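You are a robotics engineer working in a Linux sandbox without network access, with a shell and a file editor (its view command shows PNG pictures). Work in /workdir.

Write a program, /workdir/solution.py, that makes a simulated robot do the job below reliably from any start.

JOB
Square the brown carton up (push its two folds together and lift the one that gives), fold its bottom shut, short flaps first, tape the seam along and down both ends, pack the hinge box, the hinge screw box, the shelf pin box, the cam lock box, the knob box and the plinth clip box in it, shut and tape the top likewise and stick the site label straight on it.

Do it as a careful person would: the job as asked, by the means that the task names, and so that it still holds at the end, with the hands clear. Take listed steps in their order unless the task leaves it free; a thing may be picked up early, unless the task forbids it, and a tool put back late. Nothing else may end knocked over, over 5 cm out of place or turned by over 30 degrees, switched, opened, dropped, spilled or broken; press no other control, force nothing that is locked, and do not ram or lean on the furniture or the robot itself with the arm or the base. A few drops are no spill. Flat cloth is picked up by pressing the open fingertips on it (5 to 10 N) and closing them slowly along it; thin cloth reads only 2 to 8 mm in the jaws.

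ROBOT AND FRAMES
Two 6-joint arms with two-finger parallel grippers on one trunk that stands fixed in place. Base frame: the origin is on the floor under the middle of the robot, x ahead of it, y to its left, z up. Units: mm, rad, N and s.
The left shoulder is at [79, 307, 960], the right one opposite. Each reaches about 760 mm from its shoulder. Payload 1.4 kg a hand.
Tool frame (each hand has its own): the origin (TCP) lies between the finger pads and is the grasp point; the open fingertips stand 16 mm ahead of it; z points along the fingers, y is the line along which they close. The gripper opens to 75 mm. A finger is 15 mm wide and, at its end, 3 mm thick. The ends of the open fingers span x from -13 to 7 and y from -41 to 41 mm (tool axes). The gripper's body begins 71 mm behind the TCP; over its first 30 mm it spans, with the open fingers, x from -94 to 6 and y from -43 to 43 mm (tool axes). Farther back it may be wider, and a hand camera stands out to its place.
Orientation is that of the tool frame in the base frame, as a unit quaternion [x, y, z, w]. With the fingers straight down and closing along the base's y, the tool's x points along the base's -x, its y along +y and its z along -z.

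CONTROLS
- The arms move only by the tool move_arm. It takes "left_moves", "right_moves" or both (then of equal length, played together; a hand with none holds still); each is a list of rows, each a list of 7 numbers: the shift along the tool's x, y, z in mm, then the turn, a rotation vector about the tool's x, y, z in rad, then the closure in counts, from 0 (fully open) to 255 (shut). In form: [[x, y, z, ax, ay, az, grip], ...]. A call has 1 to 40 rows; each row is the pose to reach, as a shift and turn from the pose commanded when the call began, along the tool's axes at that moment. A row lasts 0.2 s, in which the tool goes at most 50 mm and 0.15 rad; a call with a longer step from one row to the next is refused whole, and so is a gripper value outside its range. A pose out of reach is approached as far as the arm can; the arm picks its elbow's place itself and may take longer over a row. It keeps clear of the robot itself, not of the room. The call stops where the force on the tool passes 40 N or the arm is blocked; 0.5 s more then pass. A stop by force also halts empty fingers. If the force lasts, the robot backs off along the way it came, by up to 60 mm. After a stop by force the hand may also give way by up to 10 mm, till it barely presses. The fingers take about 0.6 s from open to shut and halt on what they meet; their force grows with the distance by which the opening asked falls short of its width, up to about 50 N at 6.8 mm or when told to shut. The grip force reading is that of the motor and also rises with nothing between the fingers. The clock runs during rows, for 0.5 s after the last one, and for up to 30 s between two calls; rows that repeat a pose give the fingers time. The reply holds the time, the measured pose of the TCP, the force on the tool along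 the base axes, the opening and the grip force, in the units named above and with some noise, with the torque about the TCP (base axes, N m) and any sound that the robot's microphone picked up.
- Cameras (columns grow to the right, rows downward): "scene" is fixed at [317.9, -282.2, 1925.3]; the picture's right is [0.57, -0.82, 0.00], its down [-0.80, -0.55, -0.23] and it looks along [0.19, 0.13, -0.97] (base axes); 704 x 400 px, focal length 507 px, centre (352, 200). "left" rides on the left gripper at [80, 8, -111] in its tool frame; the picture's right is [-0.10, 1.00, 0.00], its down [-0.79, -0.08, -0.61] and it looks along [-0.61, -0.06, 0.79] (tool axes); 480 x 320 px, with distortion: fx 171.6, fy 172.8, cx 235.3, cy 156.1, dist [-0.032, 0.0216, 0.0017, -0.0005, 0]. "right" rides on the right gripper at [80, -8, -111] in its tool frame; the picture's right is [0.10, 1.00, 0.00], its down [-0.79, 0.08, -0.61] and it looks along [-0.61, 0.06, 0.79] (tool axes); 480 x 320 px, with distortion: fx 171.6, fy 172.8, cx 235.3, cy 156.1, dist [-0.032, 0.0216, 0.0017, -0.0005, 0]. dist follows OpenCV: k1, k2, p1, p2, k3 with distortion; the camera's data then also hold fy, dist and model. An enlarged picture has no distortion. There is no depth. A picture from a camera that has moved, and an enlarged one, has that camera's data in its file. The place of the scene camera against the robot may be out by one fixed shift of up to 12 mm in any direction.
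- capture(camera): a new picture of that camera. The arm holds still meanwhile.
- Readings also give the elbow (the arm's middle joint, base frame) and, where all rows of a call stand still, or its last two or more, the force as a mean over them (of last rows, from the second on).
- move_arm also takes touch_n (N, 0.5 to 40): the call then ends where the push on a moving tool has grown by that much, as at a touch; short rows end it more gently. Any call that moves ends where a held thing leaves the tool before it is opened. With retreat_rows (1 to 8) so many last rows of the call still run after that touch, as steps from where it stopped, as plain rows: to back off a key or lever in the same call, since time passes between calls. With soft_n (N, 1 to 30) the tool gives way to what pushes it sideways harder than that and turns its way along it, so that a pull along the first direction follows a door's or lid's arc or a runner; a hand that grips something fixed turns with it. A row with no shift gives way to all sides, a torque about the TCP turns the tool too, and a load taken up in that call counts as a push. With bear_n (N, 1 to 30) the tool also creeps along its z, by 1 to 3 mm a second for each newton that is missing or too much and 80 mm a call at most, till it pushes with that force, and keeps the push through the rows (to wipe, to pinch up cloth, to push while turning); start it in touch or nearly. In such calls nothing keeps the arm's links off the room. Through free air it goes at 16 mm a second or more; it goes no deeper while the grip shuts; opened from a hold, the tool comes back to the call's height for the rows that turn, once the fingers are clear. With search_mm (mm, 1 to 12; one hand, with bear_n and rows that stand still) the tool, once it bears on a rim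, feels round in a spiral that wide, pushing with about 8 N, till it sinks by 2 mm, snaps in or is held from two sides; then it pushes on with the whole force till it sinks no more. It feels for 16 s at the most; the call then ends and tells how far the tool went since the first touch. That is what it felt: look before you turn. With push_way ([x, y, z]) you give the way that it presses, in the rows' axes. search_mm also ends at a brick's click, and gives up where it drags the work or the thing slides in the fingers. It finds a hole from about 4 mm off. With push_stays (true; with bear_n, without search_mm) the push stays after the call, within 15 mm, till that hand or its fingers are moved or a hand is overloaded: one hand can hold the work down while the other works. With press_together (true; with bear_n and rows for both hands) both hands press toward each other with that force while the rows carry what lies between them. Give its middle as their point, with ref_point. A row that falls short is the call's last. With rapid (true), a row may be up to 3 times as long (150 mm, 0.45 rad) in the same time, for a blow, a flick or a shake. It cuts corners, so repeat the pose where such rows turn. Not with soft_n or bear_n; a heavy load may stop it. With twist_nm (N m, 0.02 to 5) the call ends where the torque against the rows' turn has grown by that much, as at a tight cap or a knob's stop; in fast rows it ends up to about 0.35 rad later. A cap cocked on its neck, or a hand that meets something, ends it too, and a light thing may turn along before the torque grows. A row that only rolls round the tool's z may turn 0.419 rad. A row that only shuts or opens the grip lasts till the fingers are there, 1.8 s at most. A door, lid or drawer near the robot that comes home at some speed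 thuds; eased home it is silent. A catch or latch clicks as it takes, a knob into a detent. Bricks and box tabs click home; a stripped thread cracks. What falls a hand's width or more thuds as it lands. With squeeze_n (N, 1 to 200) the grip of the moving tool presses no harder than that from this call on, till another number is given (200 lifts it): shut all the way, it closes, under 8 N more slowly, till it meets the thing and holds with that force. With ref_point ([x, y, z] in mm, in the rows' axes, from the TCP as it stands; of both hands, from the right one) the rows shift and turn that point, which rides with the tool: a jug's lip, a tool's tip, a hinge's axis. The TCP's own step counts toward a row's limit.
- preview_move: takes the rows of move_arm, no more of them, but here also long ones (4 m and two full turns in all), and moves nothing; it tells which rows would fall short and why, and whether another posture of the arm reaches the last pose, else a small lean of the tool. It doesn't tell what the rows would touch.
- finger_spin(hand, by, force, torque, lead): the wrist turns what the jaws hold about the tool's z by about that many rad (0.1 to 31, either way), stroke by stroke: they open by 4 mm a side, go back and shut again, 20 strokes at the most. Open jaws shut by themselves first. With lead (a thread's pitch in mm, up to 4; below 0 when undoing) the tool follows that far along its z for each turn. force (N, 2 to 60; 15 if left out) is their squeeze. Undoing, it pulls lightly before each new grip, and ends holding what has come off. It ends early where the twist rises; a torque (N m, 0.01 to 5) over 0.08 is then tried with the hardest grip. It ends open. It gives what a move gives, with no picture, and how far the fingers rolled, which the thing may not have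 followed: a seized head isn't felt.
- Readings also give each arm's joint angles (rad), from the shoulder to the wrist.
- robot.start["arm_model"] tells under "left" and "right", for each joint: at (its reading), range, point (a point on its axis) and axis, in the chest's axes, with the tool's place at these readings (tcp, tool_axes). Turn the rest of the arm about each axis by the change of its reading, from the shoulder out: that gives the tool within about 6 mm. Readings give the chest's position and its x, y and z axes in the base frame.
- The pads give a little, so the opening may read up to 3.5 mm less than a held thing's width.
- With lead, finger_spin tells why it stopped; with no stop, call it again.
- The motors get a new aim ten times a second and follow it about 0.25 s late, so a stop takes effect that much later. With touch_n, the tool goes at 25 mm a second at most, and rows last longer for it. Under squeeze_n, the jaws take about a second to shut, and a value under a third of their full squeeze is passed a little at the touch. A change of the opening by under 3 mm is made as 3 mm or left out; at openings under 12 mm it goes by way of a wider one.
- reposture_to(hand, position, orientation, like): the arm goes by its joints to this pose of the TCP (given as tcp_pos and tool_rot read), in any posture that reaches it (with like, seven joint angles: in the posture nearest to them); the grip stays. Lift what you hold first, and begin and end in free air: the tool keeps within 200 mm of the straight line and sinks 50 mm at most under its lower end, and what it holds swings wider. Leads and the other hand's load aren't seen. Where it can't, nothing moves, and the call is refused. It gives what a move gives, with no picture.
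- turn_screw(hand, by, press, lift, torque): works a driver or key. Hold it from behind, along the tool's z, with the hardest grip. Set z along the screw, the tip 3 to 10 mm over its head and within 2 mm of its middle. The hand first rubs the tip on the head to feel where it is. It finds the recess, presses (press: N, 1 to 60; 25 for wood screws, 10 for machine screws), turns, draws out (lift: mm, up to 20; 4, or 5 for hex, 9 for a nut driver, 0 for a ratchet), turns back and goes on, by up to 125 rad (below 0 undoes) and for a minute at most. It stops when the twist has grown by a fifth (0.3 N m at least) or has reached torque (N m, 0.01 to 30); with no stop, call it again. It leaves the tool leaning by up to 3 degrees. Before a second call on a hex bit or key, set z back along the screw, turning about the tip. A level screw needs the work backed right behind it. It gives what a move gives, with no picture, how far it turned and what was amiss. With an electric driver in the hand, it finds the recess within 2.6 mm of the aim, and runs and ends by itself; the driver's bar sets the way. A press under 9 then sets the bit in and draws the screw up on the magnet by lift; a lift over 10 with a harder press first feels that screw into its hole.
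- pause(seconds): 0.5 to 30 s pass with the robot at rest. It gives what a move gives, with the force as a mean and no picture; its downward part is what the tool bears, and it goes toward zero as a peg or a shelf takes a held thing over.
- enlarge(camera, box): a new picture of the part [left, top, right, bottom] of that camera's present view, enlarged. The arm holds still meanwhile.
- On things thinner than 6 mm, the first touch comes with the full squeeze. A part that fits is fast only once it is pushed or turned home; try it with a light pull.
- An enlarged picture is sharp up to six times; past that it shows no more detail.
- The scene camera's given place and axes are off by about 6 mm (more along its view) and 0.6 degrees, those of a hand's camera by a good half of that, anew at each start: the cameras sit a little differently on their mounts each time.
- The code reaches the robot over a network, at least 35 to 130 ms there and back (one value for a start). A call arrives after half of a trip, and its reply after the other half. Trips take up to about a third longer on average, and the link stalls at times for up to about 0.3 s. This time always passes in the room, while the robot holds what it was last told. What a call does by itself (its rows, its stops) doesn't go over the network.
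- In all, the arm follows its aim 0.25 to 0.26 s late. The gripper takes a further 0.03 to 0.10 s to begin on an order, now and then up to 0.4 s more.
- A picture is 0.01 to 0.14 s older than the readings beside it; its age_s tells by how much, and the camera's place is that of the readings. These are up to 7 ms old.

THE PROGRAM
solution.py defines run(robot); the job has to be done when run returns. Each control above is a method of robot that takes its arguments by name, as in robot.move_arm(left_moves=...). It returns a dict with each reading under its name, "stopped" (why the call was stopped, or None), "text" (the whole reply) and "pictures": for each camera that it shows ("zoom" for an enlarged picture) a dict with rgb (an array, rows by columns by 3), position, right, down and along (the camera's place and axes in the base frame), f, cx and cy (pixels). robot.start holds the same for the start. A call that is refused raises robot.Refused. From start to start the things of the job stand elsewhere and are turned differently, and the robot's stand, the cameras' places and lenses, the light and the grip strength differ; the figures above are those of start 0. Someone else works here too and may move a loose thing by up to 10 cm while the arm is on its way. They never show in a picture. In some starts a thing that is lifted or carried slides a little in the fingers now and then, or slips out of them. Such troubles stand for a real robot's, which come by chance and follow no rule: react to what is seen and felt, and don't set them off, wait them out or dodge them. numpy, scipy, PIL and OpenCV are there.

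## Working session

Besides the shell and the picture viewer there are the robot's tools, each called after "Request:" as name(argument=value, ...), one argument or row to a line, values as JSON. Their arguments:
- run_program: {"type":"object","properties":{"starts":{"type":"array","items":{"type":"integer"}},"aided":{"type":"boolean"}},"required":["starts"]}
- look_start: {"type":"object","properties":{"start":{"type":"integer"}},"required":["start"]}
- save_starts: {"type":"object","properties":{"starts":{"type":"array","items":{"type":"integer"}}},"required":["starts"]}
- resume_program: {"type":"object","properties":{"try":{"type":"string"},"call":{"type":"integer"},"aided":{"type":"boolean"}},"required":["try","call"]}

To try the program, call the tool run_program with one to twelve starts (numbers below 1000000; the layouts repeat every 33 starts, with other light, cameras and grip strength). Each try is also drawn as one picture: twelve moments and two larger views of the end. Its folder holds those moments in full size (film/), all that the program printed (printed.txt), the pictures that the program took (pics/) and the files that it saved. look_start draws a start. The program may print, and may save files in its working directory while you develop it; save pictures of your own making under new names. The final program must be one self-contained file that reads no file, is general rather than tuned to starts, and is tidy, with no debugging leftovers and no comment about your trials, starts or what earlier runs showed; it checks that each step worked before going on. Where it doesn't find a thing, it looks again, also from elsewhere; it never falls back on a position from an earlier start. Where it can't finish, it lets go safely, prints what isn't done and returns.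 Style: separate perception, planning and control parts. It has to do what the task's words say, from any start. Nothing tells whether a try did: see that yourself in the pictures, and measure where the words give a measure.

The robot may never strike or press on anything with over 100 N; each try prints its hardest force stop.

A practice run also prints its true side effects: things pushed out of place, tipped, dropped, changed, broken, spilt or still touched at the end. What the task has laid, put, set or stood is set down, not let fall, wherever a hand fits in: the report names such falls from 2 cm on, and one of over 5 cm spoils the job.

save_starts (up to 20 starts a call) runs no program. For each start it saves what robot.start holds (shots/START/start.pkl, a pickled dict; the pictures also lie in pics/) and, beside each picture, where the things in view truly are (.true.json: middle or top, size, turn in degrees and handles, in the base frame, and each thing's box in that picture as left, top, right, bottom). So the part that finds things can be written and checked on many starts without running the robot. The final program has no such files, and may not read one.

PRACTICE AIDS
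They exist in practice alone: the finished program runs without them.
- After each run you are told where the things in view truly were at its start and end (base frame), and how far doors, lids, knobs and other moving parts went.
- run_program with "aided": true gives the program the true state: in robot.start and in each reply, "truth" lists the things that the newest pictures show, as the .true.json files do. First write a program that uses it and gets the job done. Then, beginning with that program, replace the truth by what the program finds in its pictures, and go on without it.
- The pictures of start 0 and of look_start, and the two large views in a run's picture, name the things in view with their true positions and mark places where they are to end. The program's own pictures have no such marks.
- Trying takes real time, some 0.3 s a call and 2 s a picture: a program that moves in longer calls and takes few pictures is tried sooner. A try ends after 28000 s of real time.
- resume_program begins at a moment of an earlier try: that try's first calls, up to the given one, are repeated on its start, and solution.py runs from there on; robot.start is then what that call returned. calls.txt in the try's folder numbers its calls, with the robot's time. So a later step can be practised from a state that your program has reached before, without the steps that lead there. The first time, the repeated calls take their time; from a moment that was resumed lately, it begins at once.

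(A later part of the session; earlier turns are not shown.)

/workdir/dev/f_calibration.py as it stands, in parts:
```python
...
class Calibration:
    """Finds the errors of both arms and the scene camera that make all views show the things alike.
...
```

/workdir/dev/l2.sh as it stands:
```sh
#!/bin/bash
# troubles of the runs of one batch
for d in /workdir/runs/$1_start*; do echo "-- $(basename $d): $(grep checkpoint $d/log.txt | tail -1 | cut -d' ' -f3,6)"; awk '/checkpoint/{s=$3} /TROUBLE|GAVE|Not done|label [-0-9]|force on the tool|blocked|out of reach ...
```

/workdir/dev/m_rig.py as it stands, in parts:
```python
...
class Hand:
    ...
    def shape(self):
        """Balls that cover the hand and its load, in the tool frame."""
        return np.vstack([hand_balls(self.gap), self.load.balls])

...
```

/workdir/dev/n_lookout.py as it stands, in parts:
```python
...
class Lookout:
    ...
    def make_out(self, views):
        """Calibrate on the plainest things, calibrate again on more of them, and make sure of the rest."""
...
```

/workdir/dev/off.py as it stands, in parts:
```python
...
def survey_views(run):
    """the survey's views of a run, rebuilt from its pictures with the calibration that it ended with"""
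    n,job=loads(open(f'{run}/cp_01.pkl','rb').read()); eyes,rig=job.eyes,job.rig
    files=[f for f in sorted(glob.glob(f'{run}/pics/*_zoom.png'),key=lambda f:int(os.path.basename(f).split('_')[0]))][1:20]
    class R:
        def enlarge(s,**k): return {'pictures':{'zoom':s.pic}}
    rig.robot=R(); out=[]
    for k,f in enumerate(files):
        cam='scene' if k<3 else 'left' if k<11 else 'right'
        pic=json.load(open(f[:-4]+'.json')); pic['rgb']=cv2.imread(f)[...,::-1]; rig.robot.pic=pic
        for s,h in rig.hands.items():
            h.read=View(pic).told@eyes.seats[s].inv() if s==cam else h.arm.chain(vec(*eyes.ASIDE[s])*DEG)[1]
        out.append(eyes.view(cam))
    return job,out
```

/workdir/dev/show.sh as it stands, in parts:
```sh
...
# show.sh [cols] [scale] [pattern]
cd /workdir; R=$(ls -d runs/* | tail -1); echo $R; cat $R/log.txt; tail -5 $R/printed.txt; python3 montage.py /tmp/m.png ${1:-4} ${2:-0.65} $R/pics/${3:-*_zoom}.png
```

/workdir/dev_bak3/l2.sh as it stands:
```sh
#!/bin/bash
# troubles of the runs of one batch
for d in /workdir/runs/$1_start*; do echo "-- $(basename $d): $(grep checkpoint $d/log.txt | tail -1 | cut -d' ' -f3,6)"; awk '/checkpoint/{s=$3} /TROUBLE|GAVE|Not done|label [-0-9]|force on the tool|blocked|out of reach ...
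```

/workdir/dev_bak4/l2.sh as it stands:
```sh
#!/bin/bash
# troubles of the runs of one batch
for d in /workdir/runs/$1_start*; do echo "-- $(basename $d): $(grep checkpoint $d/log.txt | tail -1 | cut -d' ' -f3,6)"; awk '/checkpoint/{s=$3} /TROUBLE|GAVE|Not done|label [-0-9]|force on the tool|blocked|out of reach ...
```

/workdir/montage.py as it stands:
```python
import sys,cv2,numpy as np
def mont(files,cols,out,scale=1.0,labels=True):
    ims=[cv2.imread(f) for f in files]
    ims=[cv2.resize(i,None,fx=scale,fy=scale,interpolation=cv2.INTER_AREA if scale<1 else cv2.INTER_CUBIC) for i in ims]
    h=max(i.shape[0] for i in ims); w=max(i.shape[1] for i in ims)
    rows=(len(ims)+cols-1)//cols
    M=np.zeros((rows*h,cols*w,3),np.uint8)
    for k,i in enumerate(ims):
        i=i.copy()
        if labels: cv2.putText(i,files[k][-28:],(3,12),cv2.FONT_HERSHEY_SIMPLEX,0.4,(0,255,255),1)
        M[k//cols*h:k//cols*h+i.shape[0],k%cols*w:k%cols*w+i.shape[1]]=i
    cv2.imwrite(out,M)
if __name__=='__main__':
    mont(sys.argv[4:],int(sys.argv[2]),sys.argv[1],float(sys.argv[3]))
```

```bash
cd /workdir; cat > ends.py <<'E'
import sys,glob,cv2,numpy as np,os,json
ims=[]
for d in sorted(sum([glob.glob(f'runs/{r}_start*') for r in sys.argv[1:]],[])):
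    fs=sorted(glob.glob(d+'/pics/*_zoom.png'),key=lambda f:int(os.path.basename(f).split('_')[0]))
    if len(fs)<12: continue
    last=[cv2.imread(f) for f in fs[-6:]]
    sc=[i for i in last if i.shape[1]>600][:1]; hd=[i for i in last if i.shape[1]<600][:1]
    row=np.hstack([cv2.resize(i,(int(200*w/ h),200),interpolation=cv2.INTER_AREA) for i,(w,h) in zip((sc or hd)+(hd or sc),((704,400),(480,320)))])
    cv2.putText(row,d[5:],(3,14),0,0.5,(0,255,255),1); ims.append(row)
while len(ims)%2: ims.append(ims[0]*0)
cv2.imwrite('/tmp/m.png',np.vstack([np.hstack(ims[k:k+2]) for k in range(0,len(ims),2)]))
E
python3 ends.py 089 091; dev/l2.sh 091 2>/dev/null | cut -c1-150
```

```text
-- 091_start34: 21 t1250
12 TROUBLE 312 stopped in row 6 (left hand): the held thing left the tool; the commanded pose is now the measured one
12 TROUBLE 333 the hinge box is not to be seen
20    label -43,-2,2 0.41 {'name': 'site label', 'centre': [462.0, -297.0, 845.0], 'size': [76.0, 114.0, 0.0], 'yaw': -160.0, 'tilt': 0, 'foot_top_z':
-- 091_start35: 21 t1097
20    label -39,0,2 0.34 {'name': 'site label', 'centre': [450.0, -333.0, 845.0], 'size': [76.0, 114.0, 0.0], 'yaw': -156.0, 'tilt': 0, 'foot_top_z': 
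-- 091_start39: 01 t100
-- 091_start40: 21 t1114
20    label -39,0,2 0.16 {'name': 'site label', 'centre': [433.0, -310.0, 845.0], 'size': [76.0, 114.0, 0.0], 'yaw': -161.0, 'tilt': 0, 'foot_top_z': 
-- 091_start43: 21 t1067
20    label -41,3,2 0.42 {'name': 'site label', 'centre': [428.0, -328.0, 845.0], 'size': [76.0, 114.0, 0.0], 'yaw': -156.0, 'tilt': 0, 'foot_top_z': 
-- 091_start44: 
-- 091_start45: 21 t1139
12 TROUBLE 323 the hinge box is not where it was
20    label -37,2,2 2.36 {'name': 'site label', 'centre': [445.0, -319.0, 845.0], 'size': [76.0, 114.0, 0.0], 'yaw': 21.0, 'tilt': 0, 'foot_top_z': [8
-- 091_start46: 21 t1157
20    label -41,-4,2 0.31 {'name': 'site label', 'centre': [431.0, -325.0, 845.0], 'size': [76.0, 114.0, 0.0], 'yaw': -156.0, 'tilt': 0, 'foot_top_z':
-- 091_start47: 01 t99
-- 091_start48: 
-- 091_start49: 21 t1110
20    label -42,-4,2 0.45 {'name': 'site label', 'centre': [453.0, -358.0, 845.0], 'size': [76.0, 114.0, 0.0], 'yaw': -157.0, 'tilt': 0, 'foot_top_z':
-- 091_start54: 21 t1100
20    label -38,1,2 0.29 {'name': 'site label', 'centre': [431.0, -323.0, 845.0], 'size': [76.0, 114.0, 0.0], 'yaw': -157.0, 'tilt': 0, 'foot_top_z': 
```

View /tmp/m.png

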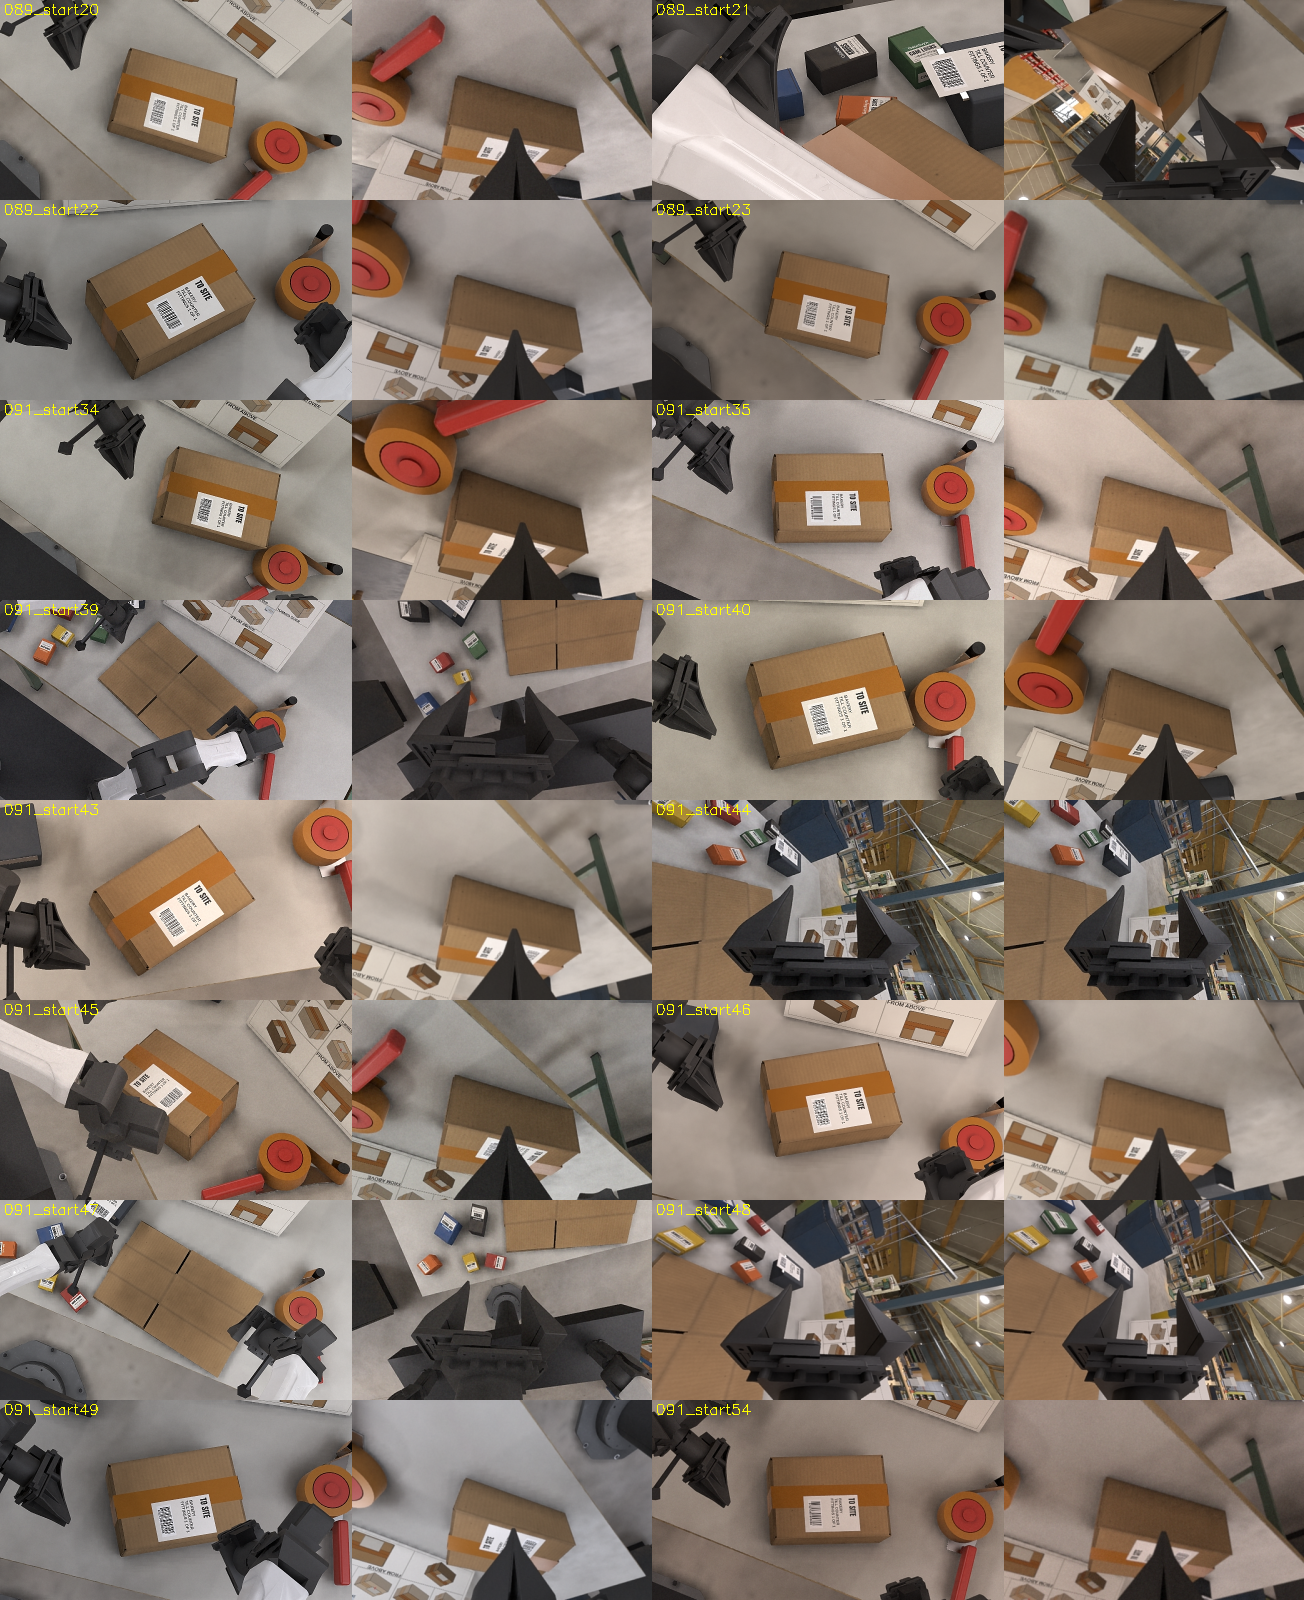

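```bash
cd /workdir; for s in 39 44 47 48; do echo "== $s"; ls runs/091_start$s | tr '\n' ' '; echo; tail -2 runs/091_start$s/calls.txt; cat runs/091_start$s/printed.txt | tail -5; tail -3 runs/091_start$s/log.txt | cut -c1-150; ls -l --time-style=full-iso runs/091_start$s/pics | tail -1 | cut -c25-; done 2>&1; free -m; cat /sys/fs/cgroup/memory.max /sys/fs/cgroup/memory.peak /sys/fs/cgroup/memory.events 2>&1; dmesg 2>/dev/null | tail -5
cat > /tmp/t.py <<'E'
import resource
exec(open('/workdir/dev/off.py').read())
M=lambda: resource.getrusage(resource.RUSAGE_SELF).ru_maxrss//1024
print('base',M())
job,V=survey_views('/workdir/runs/091_start39'); print('views',M())
t=time.process_time(); job.eyes.make_out(V); print('made out',M(),time.process_time()-t)
E
OMP_NUM_THREADS=1 python3 /tmp/t.py | grep -v saw
```

```text
== 39
cp_01.pkl log.txt pics printed.txt saw_0062.jpg saw_0062.pkl saw_0068.jpg saw_0068.pkl solution.py 
tail: cannot open 'runs/091_start39/calls.txt' for reading: No such file or directory
== checkpoint 01 call 63 t100 -> square
plan Fork(64) 1.00 Anchor(75 22) 0.91
[68]  saw carton by srl [0.63, 0.85] at 447,-294/-10 moved -1,0/0.0 spread 3 flaps 0,0,0,0
 457767 1970-01-01 00:00:00.000000000 +0000 084_zoom.png
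== 44
log.txt pics printed.txt saw_0062.jpg saw_0062.pkl solution.py 
tail: cannot open 'runs/091_start44/calls.txt' for reading: No such file or directory
[62]  saw cam lock box by lssll [0.49, 0.81] at 458,201/62 moved 1,-2/2.1
[62]  saw knob box by llssl [0.34, 0.9] at 510,329/90 moved 12,22/-44.6
[62]  saw plinth clip box by lslsr [0.55, 0.95] at 407,56/35 moved -1,2/4.9
 273018 1970-01-01 00:00:00.000000000 +0000 073_zoom.png
== 47
cp_01.pkl log.txt pics printed.txt saw_0062.jpg saw_0062.pkl saw_0068.jpg saw_0068.pkl solution.py 
tail: cannot open 'runs/091_start47/calls.txt' for reading: No such file or directory
[68]  saw carton by srl [0.71, 0.78] at 522,-311/-10 moved 0,0/0.0 spread 3 flaps 0,0,0,0
   flat 399.21 [ -29.  -275.1   10. ] [-22.  123.9   0.9]
   span 13.52
 385386 1970-01-01 00:00:00.000000000 +0000 084_zoom.png
== 48
pics printed.txt solution.py 
tail: cannot open 'runs/091_start48/calls.txt' for reading: No such file or directory
tail: cannot open 'runs/091_start48/log.txt' for reading: No such file or directory
 214383 1970-01-01 00:00:00.000000000 +0000 073_zoom.png
               total        used        free      shared  buff/cache   available
Mem:            3984         349        3653          13         210        3635
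Swap:              0           0           0
cat: /sys/fs/cgroup/memory.max: No such file or directory
cat: /sys/fs/cgroup/memory.peak: No such file or directory
cat: /sys/fs/cgroup/memory.events: No such file or directory
base 83
views 110
made out 441 9.210342153
```

```bash
cd /workdir; cat dev/d_vision.py | sed -n 1,175p; cat > /tmp/t.py <<'E'
import resource,tracemalloc
exec(open('/workdir/dev/off.py').read())
job,V=survey_views('/workdir/runs/091_start39')
tracemalloc.start(); peaks={}
def wrapf(name,f):
    def g(*a,**k):
        tracemalloc.reset_peak(); b=tracemalloc.get_traced_memory()[0]; r=f(*a,**k); c,p=tracemalloc.get_traced_memory(); peaks[name]=max(peaks.get(name,(0,0)),((p-b)>>20,b>>20)); return r
    return g
for n in ('search_shape','fit_shape','table_edge'): globals()[n]=wrapf(n,globals()[n])
Calibration.solve=wrapf('solve',Calibration.solve); Calibration.__init__=wrapf('init',Calibration.__init__)
job.eyes.make_out(V); print(peaks)
E
OMP_NUM_THREADS=1 python3 /tmp/t.py | grep -v saw
```

```text
# ======================================================================================
# Perception: pictures, colours and the fitting of shapes to them
# ======================================================================================

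class View:
    """A picture with its camera; white is the colour that the table has in it."""

    def __init__(self, picture, camera="scene", read=None):
        self.camera, self.read = camera, read
        self.rgb = np.ascontiguousarray(picture["rgb"], np.uint8)
        axes = np.column_stack([picture["right"], picture["down"], picture["along"]])
        self.pose = self.told = Pose(picture["position"], Rotation.from_matrix(axes).as_matrix())
        self.f = vec(picture["f"], picture.get("fy", picture["f"]))
        self.centre = vec(picture["cx"], picture["cy"]) - 0.5
        self.size = vec(self.rgb.shape[1], self.rgb.shape[0])
        self.white = vec(150, 150, 150)
        self.hidden = np.zeros(self.rgb.shape[:2], np.float32)

    def project(self, points):
        local = self.pose.inv() @ points
        return self.centre + self.f * local[..., :2] / np.maximum(local[..., 2:], 10.0)

    def mm_per_pixel(self, points):
        return np.maximum((points - self.pose.p) @ self.pose.R[:, 2], 10.0) / self.f[0]

    def sees(self, point):
        return (self.pose.inv() @ point)[2] > 60 and sample(self.hidden, [[self.project(point)]], 1.0)[0, 0] < 0.5

    def rays(self, pixels):
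        flat = (np.asarray(pixels, float) - self.centre) / self.f
        return np.concatenate([flat, np.ones(flat.shape[:-1] + (1,))], -1) @ self.pose.R.T

    def at_height(self, pixels, z):
        rays = self.rays(pixels)
        return self.pose.p + rays * (z - self.pose.p[2]) / rays[..., 2:]

    def box_round(self, points):
        """The part of the picture, in its own proportions, that holds these points."""
        pixels = self.project(np.asarray(points, float))
        low, high = np.clip(pixels.min(0), 0, self.size), np.clip(pixels.max(0), 0, self.size)
        half = self.size / 2 * float(np.clip(((high - low) / self.size).max(), 1 / 6, 1))
        middle = np.clip((low + high) / 2, half, self.size - half)
        return np.concatenate([middle - half, middle + half]).round()

    def hide(self, parts, margin):
        """Mark as not seen what the hull of each group of balls covers."""
        for balls in parts:
            ahead = balls[(self.pose.inv() @ balls[:, :3])[:, 2] > balls[:, 3]]
            rims = [Pose.aimed(ball[:3], ball[:3] - self.pose.p, self.pose.R[:, 0]) @ ring(ball[3] + margin)
                    for ball in ahead]
            if rims:
                fill_hull(self.hidden, self.project(np.vstack(rims)))

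    def tone(self):
        """Redness, blueness and lightness against the table."""
        logs = np.log((cv2.GaussianBlur(self.rgb.astype(np.float32), (0, 0), 0.7) + 8) / (self.white + 8))
        return logs[..., 0] - logs[..., 1], logs[..., 2] - logs[..., 1], logs[..., 1]

    def likeness(self, *colours):
        """From 0 to 1: how much each pixel looks like one of these colours."""
        red, blue, light = self.tone
        found = []
        for colour in colours:
            grey = ramp(np.hypot(red, blue), 0.2, 0.1)
            if colour == "black":
                found.append(grey * ramp(light, -0.5, -0.9))
            elif colour == "white":
                found.append(grey * ramp(light, 0.0, 0.25))
            else:
                against = (red + 1j * blue) / complex(*COLOURS[colour])
                found.append(ramp(against.real, 0.25, 0.75) * ramp(against.real, 1.9, 1.5)
                             * ramp(np.abs(np.angle(against)), 0.4, 0.2))
        return np.max(found, 0).astype(np.float32)


COLOURS = {"brown": (0.19, -0.26), "blue": (-0.2, 0.34), "red": (0.69, -0.06), "yellow": (0.165, -0.83),
           "green": (-0.245, -0.235), "orange": (0.54, -0.44), "amber": (0.385, -0.67), "scarlet": (0.94, -0.08)}


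def ramp(values, none, full):
    return np.clip((values - none) / (full - none), 0, 1)


def fill_hull(image, pixels, value=1.0):
    corners = np.clip(np.round(pixels * 8), -1e5, 1e5).astype(np.int32)
    cv2.fillConvexPoly(image, cv2.convexHull(corners), value, shift=3)


def sample(image, pixels, outside=0.0):
    """The image's values at a table of pixel places."""
    pixels = np.asarray(pixels, np.float32)
    return cv2.remap(image, pixels[..., 0], pixels[..., 1], cv2.INTER_LINEAR, borderValue=outside)


def plane_grid(frame, half, step):
    """Points of a frame's xy plane: rows follow y and columns x."""
    x, y = np.meshgrid(*(np.arange(-round(h / step), round(h / step) + 1) * step for h in half))
    return frame @ np.stack([x, y, np.zeros_like(x)], -1)


def layers(solids):
    """Convex solids cut into a few level layers: the height of each, and the outlines in it."""
    clouds = [np.vstack([(solid[:, None] * share + solid * (1 - share)).reshape(-1, 3) for share in (0, 0.2, 0.4)])
              for solid in solids]
    low, high = np.vstack(solids)[:, 2].min() - 0.1, np.vstack(solids)[:, 2].max() + 0.1
    bounds = np.linspace(low, high, 1 + int(np.clip((high - low) / 12, 1, 6)))
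    for bottom, top in zip(bounds, bounds[1:]):
        parts = [cloud[(cloud[:, 2] >= bottom) & (cloud[:, 2] <= top), :2] for cloud in clouds]
        yield (bottom + top) / 2, [cv2.convexHull(part.astype(np.float32))[:, 0] for part in parts if len(part)]


def search_shape(sights, solids, centre, half, yaws, step):
    """Scored level frames, best first, at which the solids cover much evidence and have little round them."""
    span = int(np.linalg.norm(np.vstack(solids)[:, :2], axis=1).max() / step) + 5
    scores = []
    for height, outlines in layers(solids):
        points = plane_grid(Pose(centre + EZ * height), np.add(half, span * step), step)
        votes = voters = 0
        for view, evidence in sights:
            pixels = view.project(points)
            seen = 1 - sample(view.hidden, pixels, 1.0)
            votes, voters = votes + seen * (sample(evidence, pixels) - 0.4), voters + seen
        votes = votes / np.maximum(voters, max(1.0, len(sights) / 3))
        scores.append([])
        for yaw in yaws:
            inside = np.zeros((2 * span + 1,) * 2, np.float32)
            for outline in outlines:
                fill_hull(inside, outline @ turn(EZ, yaw)[:2, :2].T / step + span)
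            around = cv2.dilate(inside, np.ones((7, 7), np.uint8)) - inside
            kernel = inside / max(inside.sum(), 1) - 0.5 * around / max(around.sum(), 1)
            scores[-1].append(cv2.filter2D(votes, -1, kernel, borderType=cv2.BORDER_CONSTANT)[span:-span, span:-span])
    found = []
    for yaw, table in zip(yaws, np.mean(scores, 0)):
        _, score, _, place = cv2.minMaxLoc(table)
        shift = (place - (vec(*table.shape[::-1]) - 1) / 2) * step
        found.append((score, Pose.flat(*(centre[:2] + shift), centre[2], yaw)))
    return sorted(found, key=lambda entry: -entry[0])


class Marks:
    """Points along the outline of convex solids, and where the evidence ends near each of them."""

    def __init__(self, view, evidence, solids, reach, spacing):
        self.view = view
        corners = np.vstack(solids)
        pixels, cover = view.project(corners), np.zeros_like(view.hidden)
        ends, shares, first = [(0, 1)], [0.5], 0
        for solid in solids:
            own = pixels[first:first + len(solid)]
            fill_hull(cover, own)
            hull = cv2.convexHull(own.astype(np.float32), returnPoints=False)[:, 0] + first
            for a, b in zip(hull, np.roll(hull, -1)):
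                length = np.linalg.norm(pixels[b] - pixels[a]) * view.mm_per_pixel(corners[a])
                count = min(round(length / spacing), 60)
                ends += [(a, b)] * count
                shares += [(k + 0.5) / count for k in range(count)]
            first += len(solid)
        self.ends, self.shares = np.array(ends), np.array(shares)[:, None]
        points = self.points(corners)
        along = pixels[self.ends[:, 1]] - pixels[self.ends[:, 0]]
        normals = along[:, ::-1] * (1, -1) / (np.linalg.norm(along, axis=1, keepdims=True) + 1e-9)
        marks, scale = view.project(points), view.mm_per_pixel(points)[:, None]
        offsets = np.arange(-reach - 4, reach + 4.1, 0.5)
        lines = marks[:, None] + (normals / scale)[:, None] * offsets[:, None]
        covered = sample(view.hidden, lines, 1.0) > 0.1
        keep = (sample(cover, (marks + 2.5 * normals)[None])[0] < 0.5) & (scale[:, 0] * view.f[0] > 40)
        keep &= ~covered[:, np.abs(offsets) <= 3].any(1) & (np.arange(len(keep)) > 0)
        falls = -ndimage.gaussian_filter1d(sample(evidence, lines), 2.5, axis=1, order=1) * 6.3
        falls[ndimage.maximum_filter1d(covered, 9, axis=1)] = 0
        peaks = falls * (falls == ndimage.maximum_filter1d(falls, 5, axis=1))
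        best = np.argmax(peaks * (1 - 0.5 * np.abs(offsets) / (reach + 2)), axis=1)[keep]
        crest = np.maximum(falls[keep] - 0.7 * falls[keep, best, None], 1e-9)
{'search_shape': (11, 239), 'init': (108, 201), 'solve': (52, 227), 'fit_shape': (1, 244), 'table_edge': (4, 227)}
```

```bash
cd /workdir; sed -n 1,60p dev/f_calibration.py; for d in 079_start6 081_start0 085_start18; do echo "== $d"; grep -B5 -A14 -m1 "^TROUBLE.*left the tool" runs/$d/log.txt | cut -c1-170 | grep -v "truth"; done
```

```text
# ======================================================================================
# Perception: bringing the cameras and the arms into agreement
# ======================================================================================

class Calibration:
    """Finds the errors of both arms and the scene camera that make all views show the things alike.

    The unknowns, each in units of its expected spread, are the arms' errors, the scene camera's
    drift, the table's height, the things' places, and a little play of its own for every view.
    """

    def __init__(self, arms, views, things, earlier=None):
        self.arms, self.views, self.things = arms, views, things
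        self.first_places = [thing.place for thing in things]
        spreads = {side: Arm.ERROR_SPREAD for side in SIDES}
        spreads.update(scene=np.repeat((0.7 * DEG, 9.0), 3), height=vec(8.0))
        spreads.update({thing: vec(40, 40, 0.1) for thing in things})
        spreads.update({view: np.repeat((0.1 * DEG, 0.8), 3) / (1 if view.camera in SIDES else 30) for view in views})
        ends = np.cumsum([len(spread) for spread in spreads.values()])
        self.slots = {key: slice(end - len(spread), end) for (key, spread), end in zip(spreads.items(), ends)}
        self.spread = np.concatenate(list(spreads.values()))
        self.values = np.zeros(len(self.spread))
        for key in (*SIDES, "scene", "height") if earlier else ():
            self.values[self.slots[key]] = earlier.values[earlier.slots[key]]
        self.evidence = {(view, thing): thing.evidence(view) for view in views for thing in things}
        self.twists, self.drift, self.height = {}, Pose(), TABLE_HEIGHT

    def solve(self, rough_reaches):
        """Returns, for each hand, the number of its views that agree well with the result."""
        self.apply()
        for half in rough_reaches:
            self.improve([self.rough_marks(view, thing, half) for view, thing in self.evidence], 6.0)
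        for reach in (12, 7, 4, 3):
            pairs = [self.fine_marks(view, thing, reach) for view, thing in self.evidence]
            self.improve(pairs, max(1.0, reach / 4))
        close = collections.Counter()
        for pair in pairs:
            close[pair[0]] += np.sum(np.abs(self.equations(*pair)[1]) < 1.5)
        return {side: sum(view.camera == side and count > 60 for view, count in close.items()) for side in SIDES}

    def apply(self):
        self.height = TABLE_HEIGHT + self.values[self.slots["height"]][0]
        for side in SIDES:
            self.arms[side].set_errors(self.values[self.slots[side]])
        for thing, place in zip(self.things, self.first_places):
            x, y, yaw = self.values[self.slots[thing]]
            thing.place = Pose.flat(place.p[0] + x, place.p[1] + y, self.height, place.yaw + yaw)
        for view in self.views:
            if view.camera in SIDES:
                pose, self.twists[view] = self.arms[view.camera].camera(view.read, view.told)
            else:
                pose = displaced(view.told, self.values[self.slots["scene"]])
                self.drift = pose @ view.told.inv()
                self.twists[view] = frame_twists(Pose(pose.p))
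            view.pose = pose @ displaced(Pose(), self.values[self.slots[view]])

    def rough_marks(self, view, thing, half):
        """Where a search finds the middle of a thing, as two marks; none if it isn't plain to see."""
== 079_start6
   press [-1.7 73.8 -8.1]
plan GunHold(105) 1.00
[235]  saw tape gun by rl [0.52, 1.0, 1.0, 1.0] at 409,-598/35 moved -1,0/0.4
   !! 238 stopped in row 7 (right hand): the held thing left the tool
TROUBLE 238 stopped in row 7 (right hand): the held thing left the tool; the commanded pose is now the measured one
[243]  saw tape gun by rl [0.5, 0.93, 0.93, 0.93] at 407,-612/39 moved -13,-15/3.2
plan GunHold(105) 1.00
[247]  saw tape gun by rl [0.54, 0.99, 0.99, 0.99] at 407,-612/38 moved 0,0/-0.3
[250] lifted | r tip 386,-654,822 lag -10,-4,-21 push 0,0,0 g21.8
plan Stroke() 1.00
[253]  saw carton by s [0.36, 0.99, 0.99, 0.99] at 463,-277/26 moved 2,-4/0.6 spread 87 flaps 90,89,90,89
   held [ 0.1 -1.6 -0.1] 0.67 1.00 roller [0.  1.6 2.2]
   !! 257 heard: rip
   roller (-132, -45, 82) arms 163 192 0,26,-3 trim 0,0,0 push [-0.1  3.6 -0.5]
   roller (-132, -45, 82) arms 162 191 0,22,-2 trim 0,0,1 push [-0.5  3.8  0. ]
   roller (-132, -33, 82) arms 161 192 -3,20,-4 trim 0,0,2 push [-0.3  4.1  0.6]
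   !! 260 heard: rip
   roller (-132, -20, 82) arms 156 195 -1,20,-1 trim 1,0,4 push [-0.   4.1  0.3]
== 081_start0
plan GunHold(105) 1.00
[199]  saw tape gun by srl [0.52, 0.81] at 440,-595/46 moved 0,-1/0.2
[202] lifted | r tip 426,-637,823 lag -8,-3,-23 push 0,0,1 g21.9
plan Stroke() 1.00
   !! 203 stopped in row 10 (right hand): the held thing left the tool
TROUBLE 204 stopped in row 10 (right hand): the held thing left the tool; the commanded pose is now the measured one
[210]  saw tape gun by srl [0.04, 0.06, np.float64(2.3)] at 512,-629/79 moved 5,5/11.4
[213]  saw tape gun by srl [0.54, 0.88] at 576,-666/48 moved 69,-31/-20.4
plan GunHold(105) -5.77
TROUBLE 213 the hands have no room to work on the tape gun
[219]  saw tape gun by srl [0.55, 0.87] at 576,-666/48 moved 0,0/-0.1
plan GunHold(105) -5.77
TROUBLE 219 the hands have no room to work on the tape gun
[225]  saw tape gun by srl [0.56, 0.88] at 575,-666/48 moved 0,0/0.1
plan GunHold(105) -5.77
TROUBLE 225 the hands have no room to work on the tape gun
== 085_start18
   roller (133, -25, 42) arms 32 57 1,0,2 trim 0,0,-4 push [ 1.1 -6.4 -1.8]
   roller (133, -35, 41) arms 33 53 2,0,-1 trim 0,0,-5 push [-0.6 -5.2 -0.5]
   roller (133, -44, 40) arms 36 50 1,0,-1 trim -1,0,-4 push [-0.5 -5.3 -0.6]
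   !! 350 heard: snap
   !! 354 heard: thud | stopped in row 15 (right hand): the held thing left the tool
TROUBLE 354 stopped in row 15 (right hand): the held thing left the tool; the commanded pose is now the measured one
[359]  saw carton by s [0.34, 0.91] at 444,-278/23 moved 0,-1/0.3 spread 89 flaps 90,89,87,87
plan Press() 0.00
[362]  saw carton by s [0.2, 0.87] at 445,-277/23 moved 1,0/-0.6 spread 90 flaps 90,89,86,87
[363] pressed | l tip 423,-231,923 lag 62,-94,169 push 2,-3,-18 g40.7
   press [ -3.2  53.9 -11.2]
plan GunHold(112) 0.82
[369]  saw tape gun by srl [-0.19, 0.0, np.float64(30.0)] at 467,-648/17 moved 0,0/0.0
[372]  saw tape gun by srl [0.03, 0.0, np.float64(30.0)] at 467,-648/17 moved 0,0/0.0
[377]  saw tape gun by srl [0.01, 0.0, np.float64(30.0)] at 467,-648/17 moved 0,0/0.0
[381]  saw tape gun by srl [0.04, 0.0, np.float64(30.0)] at 467,-648/17 moved 0,0/0.0
TROUBLE 381 the tape gun is not to be seen
```

```bash
cd /workdir; ls runs/085_start18/*.jpg | tail -12 | xargs -n1 basename | tr '\n' ' '; python3 montage.py /tmp/m.png 1 0.8 runs/085_start18/saw_0372.jpg runs/085_start18/saw_0381.jpg; sed -n '/^class Manoeuvre/,/^class Anchor/p' dev/g_moves.py | head -60; sed -n '/^class Grasp/,/^class Stroke/p' dev/g_moves.py | head -90; grep -n "^class" dev/g_moves.py | tr '\n' ' '
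```

```text
saw_0394.jpg saw_0398.jpg saw_0405.jpg saw_0408.jpg saw_0415.jpg saw_0418.jpg saw_0423.jpg saw_0427.jpg saw_0433.jpg saw_0436.jpg saw_0440.jpg saw_0444.jpg class Manoeuvre:
    """The steps of one hand in a frame. Its choices, each listed best first, are made to suit the room."""

    side, choices = "right", {}

    def __init__(self, frame, **given):
        self.frame, self.ease = frame, 0.0
        vars(self).update(given)

    def varied(self, **changes):
        return type(self)(**{**vars(self), **changes})

    def step(self, pose, opening, force=NO_FORCE, part=TIP):
        return Step(self.frame @ pose, opening, self.frame.R @ force, part)

    def load(self):
        return Load()

    def outline(self):
        """Enough of its steps to judge the room that it needs; the first is where it begins."""
        raise NotImplementedError

    def reaches(self):
        """More steps that have to be within reach."""
        return []

    def balls(self, arm):
        """Balls that cover the arm all through its outline."""
        load = self.load().balls
        return np.vstack([arm_balls(arm, arm.joints(step.pose), np.vstack([hand_balls(step.opening), load]))
                          for step in self.outline()])

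    def suited(self, arms, obstacles):
        """The same manoeuvre with its open choices made and its ease rated."""
        free = {name: values for name, values in self.choices.items() if name not in vars(self)}

        def variant(ranks):
            return self.varied(**{name: free[name][rank] for name, rank in zip(free, ranks)})

        def ease_of(ranks):
            trial = variant(ranks)
            arm = arms[trial.side]
            return min([ease(arm, trial.outline(), obstacles, trial.load()),
                        *(arm.room(step.pose) / (12 * DEG) for step in trial.reaches())])

        options = itertools.product(*(range(len(values)) for values in free.values()))
        best, found = choose(options, ease_of, lambda ranks: 0.06 * sum(ranks))
        return variant(best).varied(ease=found)


class Glance(Manoeuvre):
    """A hand's camera looks at the origin of the frame from that hand's side of the table."""

    choices = dict(distance=(400, 480, 320, 560), slope=(40, 28, 52, 18), bearing=(65, 45, 85, 25, 105),
                   roll=(90, 0, 180))

    def outline(self):
        bearing = -self.bearing if self.side == "left" else self.bearing
        camera = facing((0, 0, 0), bearing, self.slope, self.roll).stepped((0, 0, -self.distance))
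        return [self.step(camera @ self.camera.inv(), OPEN)]
class Grasp(Manoeuvre):
    """Takes a thing from its place, which is the frame, or sets it down there."""

    rise = 70.0

    def grasp(self):
        """The tool's pose in the frame of the thing's place."""
        raise NotImplementedError

    def at(self, up, opening):
        return Step((self.frame @ self.grasp()).moved(EZ * up), opening)

    def outline(self):
        return [self.at(up, self.opening) for up in (self.rise, 0)]


class GunCarry(Grasp):
    """By the handle from behind, to lay the gun down at a goal; if need be twisted, so that the gun turns to fit."""

    choices, rise = dict(pitch=(75, 65, 55, 48, 42), twist=(0, -8, -16, -24, -32, -40, -52)), 55.0

    @property
    def opening(self):
        return min(OPEN, 55 + abs(self.twist) / 2)

    def grasp(self):
        along = np.interp(self.pitch, (55, 75), (-54, -62))
        return facing((along, Gun.HANDLE_Y, Gun.MIDDLE_HEIGHT), self.twist, self.pitch)

    def laying(self):
        return self.varied(frame=self.goal, twist=0)

    def outline(self):
        return Grasp.outline(self) + Grasp.outline(self.laying())


class GunTurn(GunCarry):
    """The same from over the roll, for a gun whose handle points away from the robot."""

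    choices = dict(pitch=(85, 75, 65, 55, 47), along=(-85, -115), twist=(0, 16, 32, -16, 48))

    def grasp(self):
        return facing((self.along, Gun.HANDLE_Y, Gun.MIDDLE_HEIGHT), 180 + self.twist, self.pitch)


class GunHold(Grasp):
    """By the handle with the hand turned round, as taping needs it."""

    choices, opening = dict(pitch=(105, 112)), 55.0

    def grasp(self):
        return facing((-45, Gun.HANDLE_Y, Gun.MIDDLE_HEIGHT), 180, self.pitch)


class BoxGrasp(Grasp):
    """By the upper part of a box's long sides; if need be leaning and twisted, so that the box turns to fit."""

    choices = dict(pitch=(84, 72, 96, 60, 108, 48, 39), spare=(20, 12), lean=(0, 15, -15), twist=(0, 20, -20))

    @property
    def opening(self):
        return min(OPEN, self.box.width + self.spare + 0.6 * abs(self.twist) + 0.3 * abs(self.lean))

    def grasp(self):
        point = ((self.pitch - 90) / 3.5, 0, max(self.box.height - 9, 24 + 0.3 * abs(self.lean)))
        return facing(point, self.twist, self.pitch, 0, self.lean)


class Sweep(Manoeuvre):
    """The fingertips pass over the origin of the frame just above boxes that lie flat, and topple one that doesn't."""

    choices = dict(pitch=(80, 65, 50, 95))

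    def at(self, along, up):
        return self.step(facing((along * cos(self.course), along * sin(self.course), up), 0, self.pitch, part=TIP), 24)

    def outline(self):
        return [self.at(*row) for row in ((-65, 110), (-65, 47), (0, 47), (50, 47), (50, 110))]


class Stow(Manoeuvre):
    """Lowers a held box to its slot in the carton, whose place is the frame.

    In the far row the box is set down on its near edge, which keeps the wrist clear of the far flap.
    """

    choices = dict(tilt=(0, 7, 14, 21))

    def at(self, up, opening):
        x, _, z = self.slot.p
19:class Manoeuvre: 69:class Glance(Manoeuvre): 81:class Slide(Manoeuvre): 97:class Anchor(Manoeuvre): 125:class Fork(Manoeuvre): 163:class StandUp(Manoeuvre): 205:class Drag(Manoeuvre): 221:class EndDrag(Drag): 227:class RightFlap(Manoeuvre): 258:class LeftFlap(Manoeuvre): 285:class Straddle(Manoeuvre): 313:class HoldDown(Manoeuvre): 326:class FarFlap(Manoeuvre): 344:class NearFlap(FarFlap): 351:class Clasp(Manoeuvre): 365:class Press(Manoeuvre): 377:class Steady(Manoeuvre): 399:class Stroke(Manoeuvre): 429:class LayDown(Manoeuvre): 456:class Grasp(Manoeuvre): 472:class GunCarry(Grasp): 492:class GunTurn(GunCarry): 501:class GunHold(Grasp): 510:class BoxGrasp(Grasp): 524:class Sweep(Manoeuvre): 536:class Stow(Manoeuvre): 557:class LabelGrasp(Grasp): 576:class LabelLaying(LabelGrasp): 601:class Dab(Manoeuvre): 
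```

View /tmp/m.png

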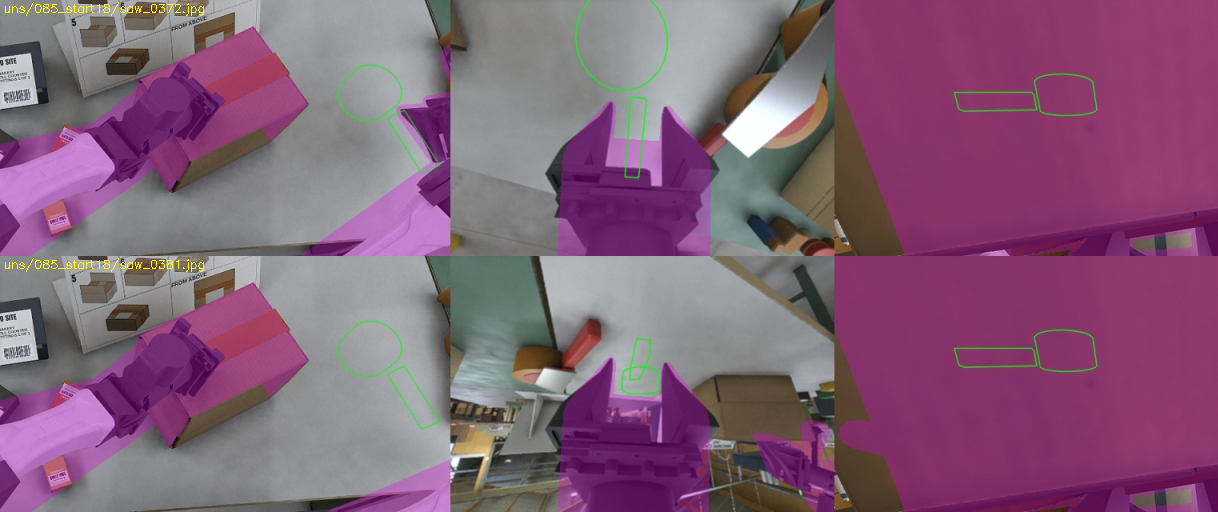

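```bash
cd /workdir; F=runs/085_start18/film; ls $F | tr '\n' ' '; python3 montage.py /tmp/m.png 2 1.0 $F/00*.png $F/11*.png; python3 - <<'E'
import json,glob
print(open(sorted(glob.glob('/workdir/runs/085_start18/pics/*scene.json'))[0]).read())
E
grep -h "^TROUBLE.*left the tool" runs/0[7-9]*/log.txt | sed 's/.*row \([0-9]*\).*/\1/' | tr '\n' ' '; grep -h "left the tool" runs/089*/printed.txt | sed 's/.*row \([0-9]*\).*/\1/' | tr '\n' ' '; grep -h "thud" runs/0[7-9]*/log.txt | cut -c1-120
```

```text
6 6 7 6 1 1 10 5 6 5 5 5 5 15 6 6 6 6 8 7    !! 354 heard: thud | stopped in row 15 (right hand): the held thing left the toolls: cannot access 'runs/085_start18/film': No such file or directory
[ WARN:0@0.008] global loadsave.cpp:275 findDecoder imread_('runs/085_start18/film/00*.png'): can't open/read file: check file path/integrity
[ WARN:0@0.009] global loadsave.cpp:275 findDecoder imread_('runs/085_start18/film/11*.png'): can't open/read file: check file path/integrity
Traceback (most recent call last):
  File "/workdir/montage.py", line 14, in <module>
    mont(sys.argv[4:],int(sys.argv[2]),sys.argv[1],float(sys.argv[3]))
    ~~~~^^^^^^^^^^^^^^^^^^^^^^^^^^^^^^^^^^^^^^^^^^^^^^^^^^^^^^^^^^^^^^
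  File "/workdir/montage.py", line 4, in mont
    ims=[cv2.resize(i,None,fx=scale,fy=scale,interpolation=cv2.INTER_AREA if scale<1 else cv2.INTER_CUBIC) for i in ims]
         ~~~~~~~~~~^^^^^^^^^^^^^^^^^^^^^^^^^^^^^^^^^^^^^^^^^^^^^^^^^^^^^^^^^^^^^^^^^^^^^^^^^^^^^^^^^^^^^^^
cv2.error: OpenCV(4.12.0) /io/opencv/modules/imgproc/src/resize.cpp:4208: error: (-215:Assertion failed) !ssize.empty() in function 'resize'

Traceback (most recent call last):
  File "<stdin>", line 2, in <module>
IndexError: list index out of range
```

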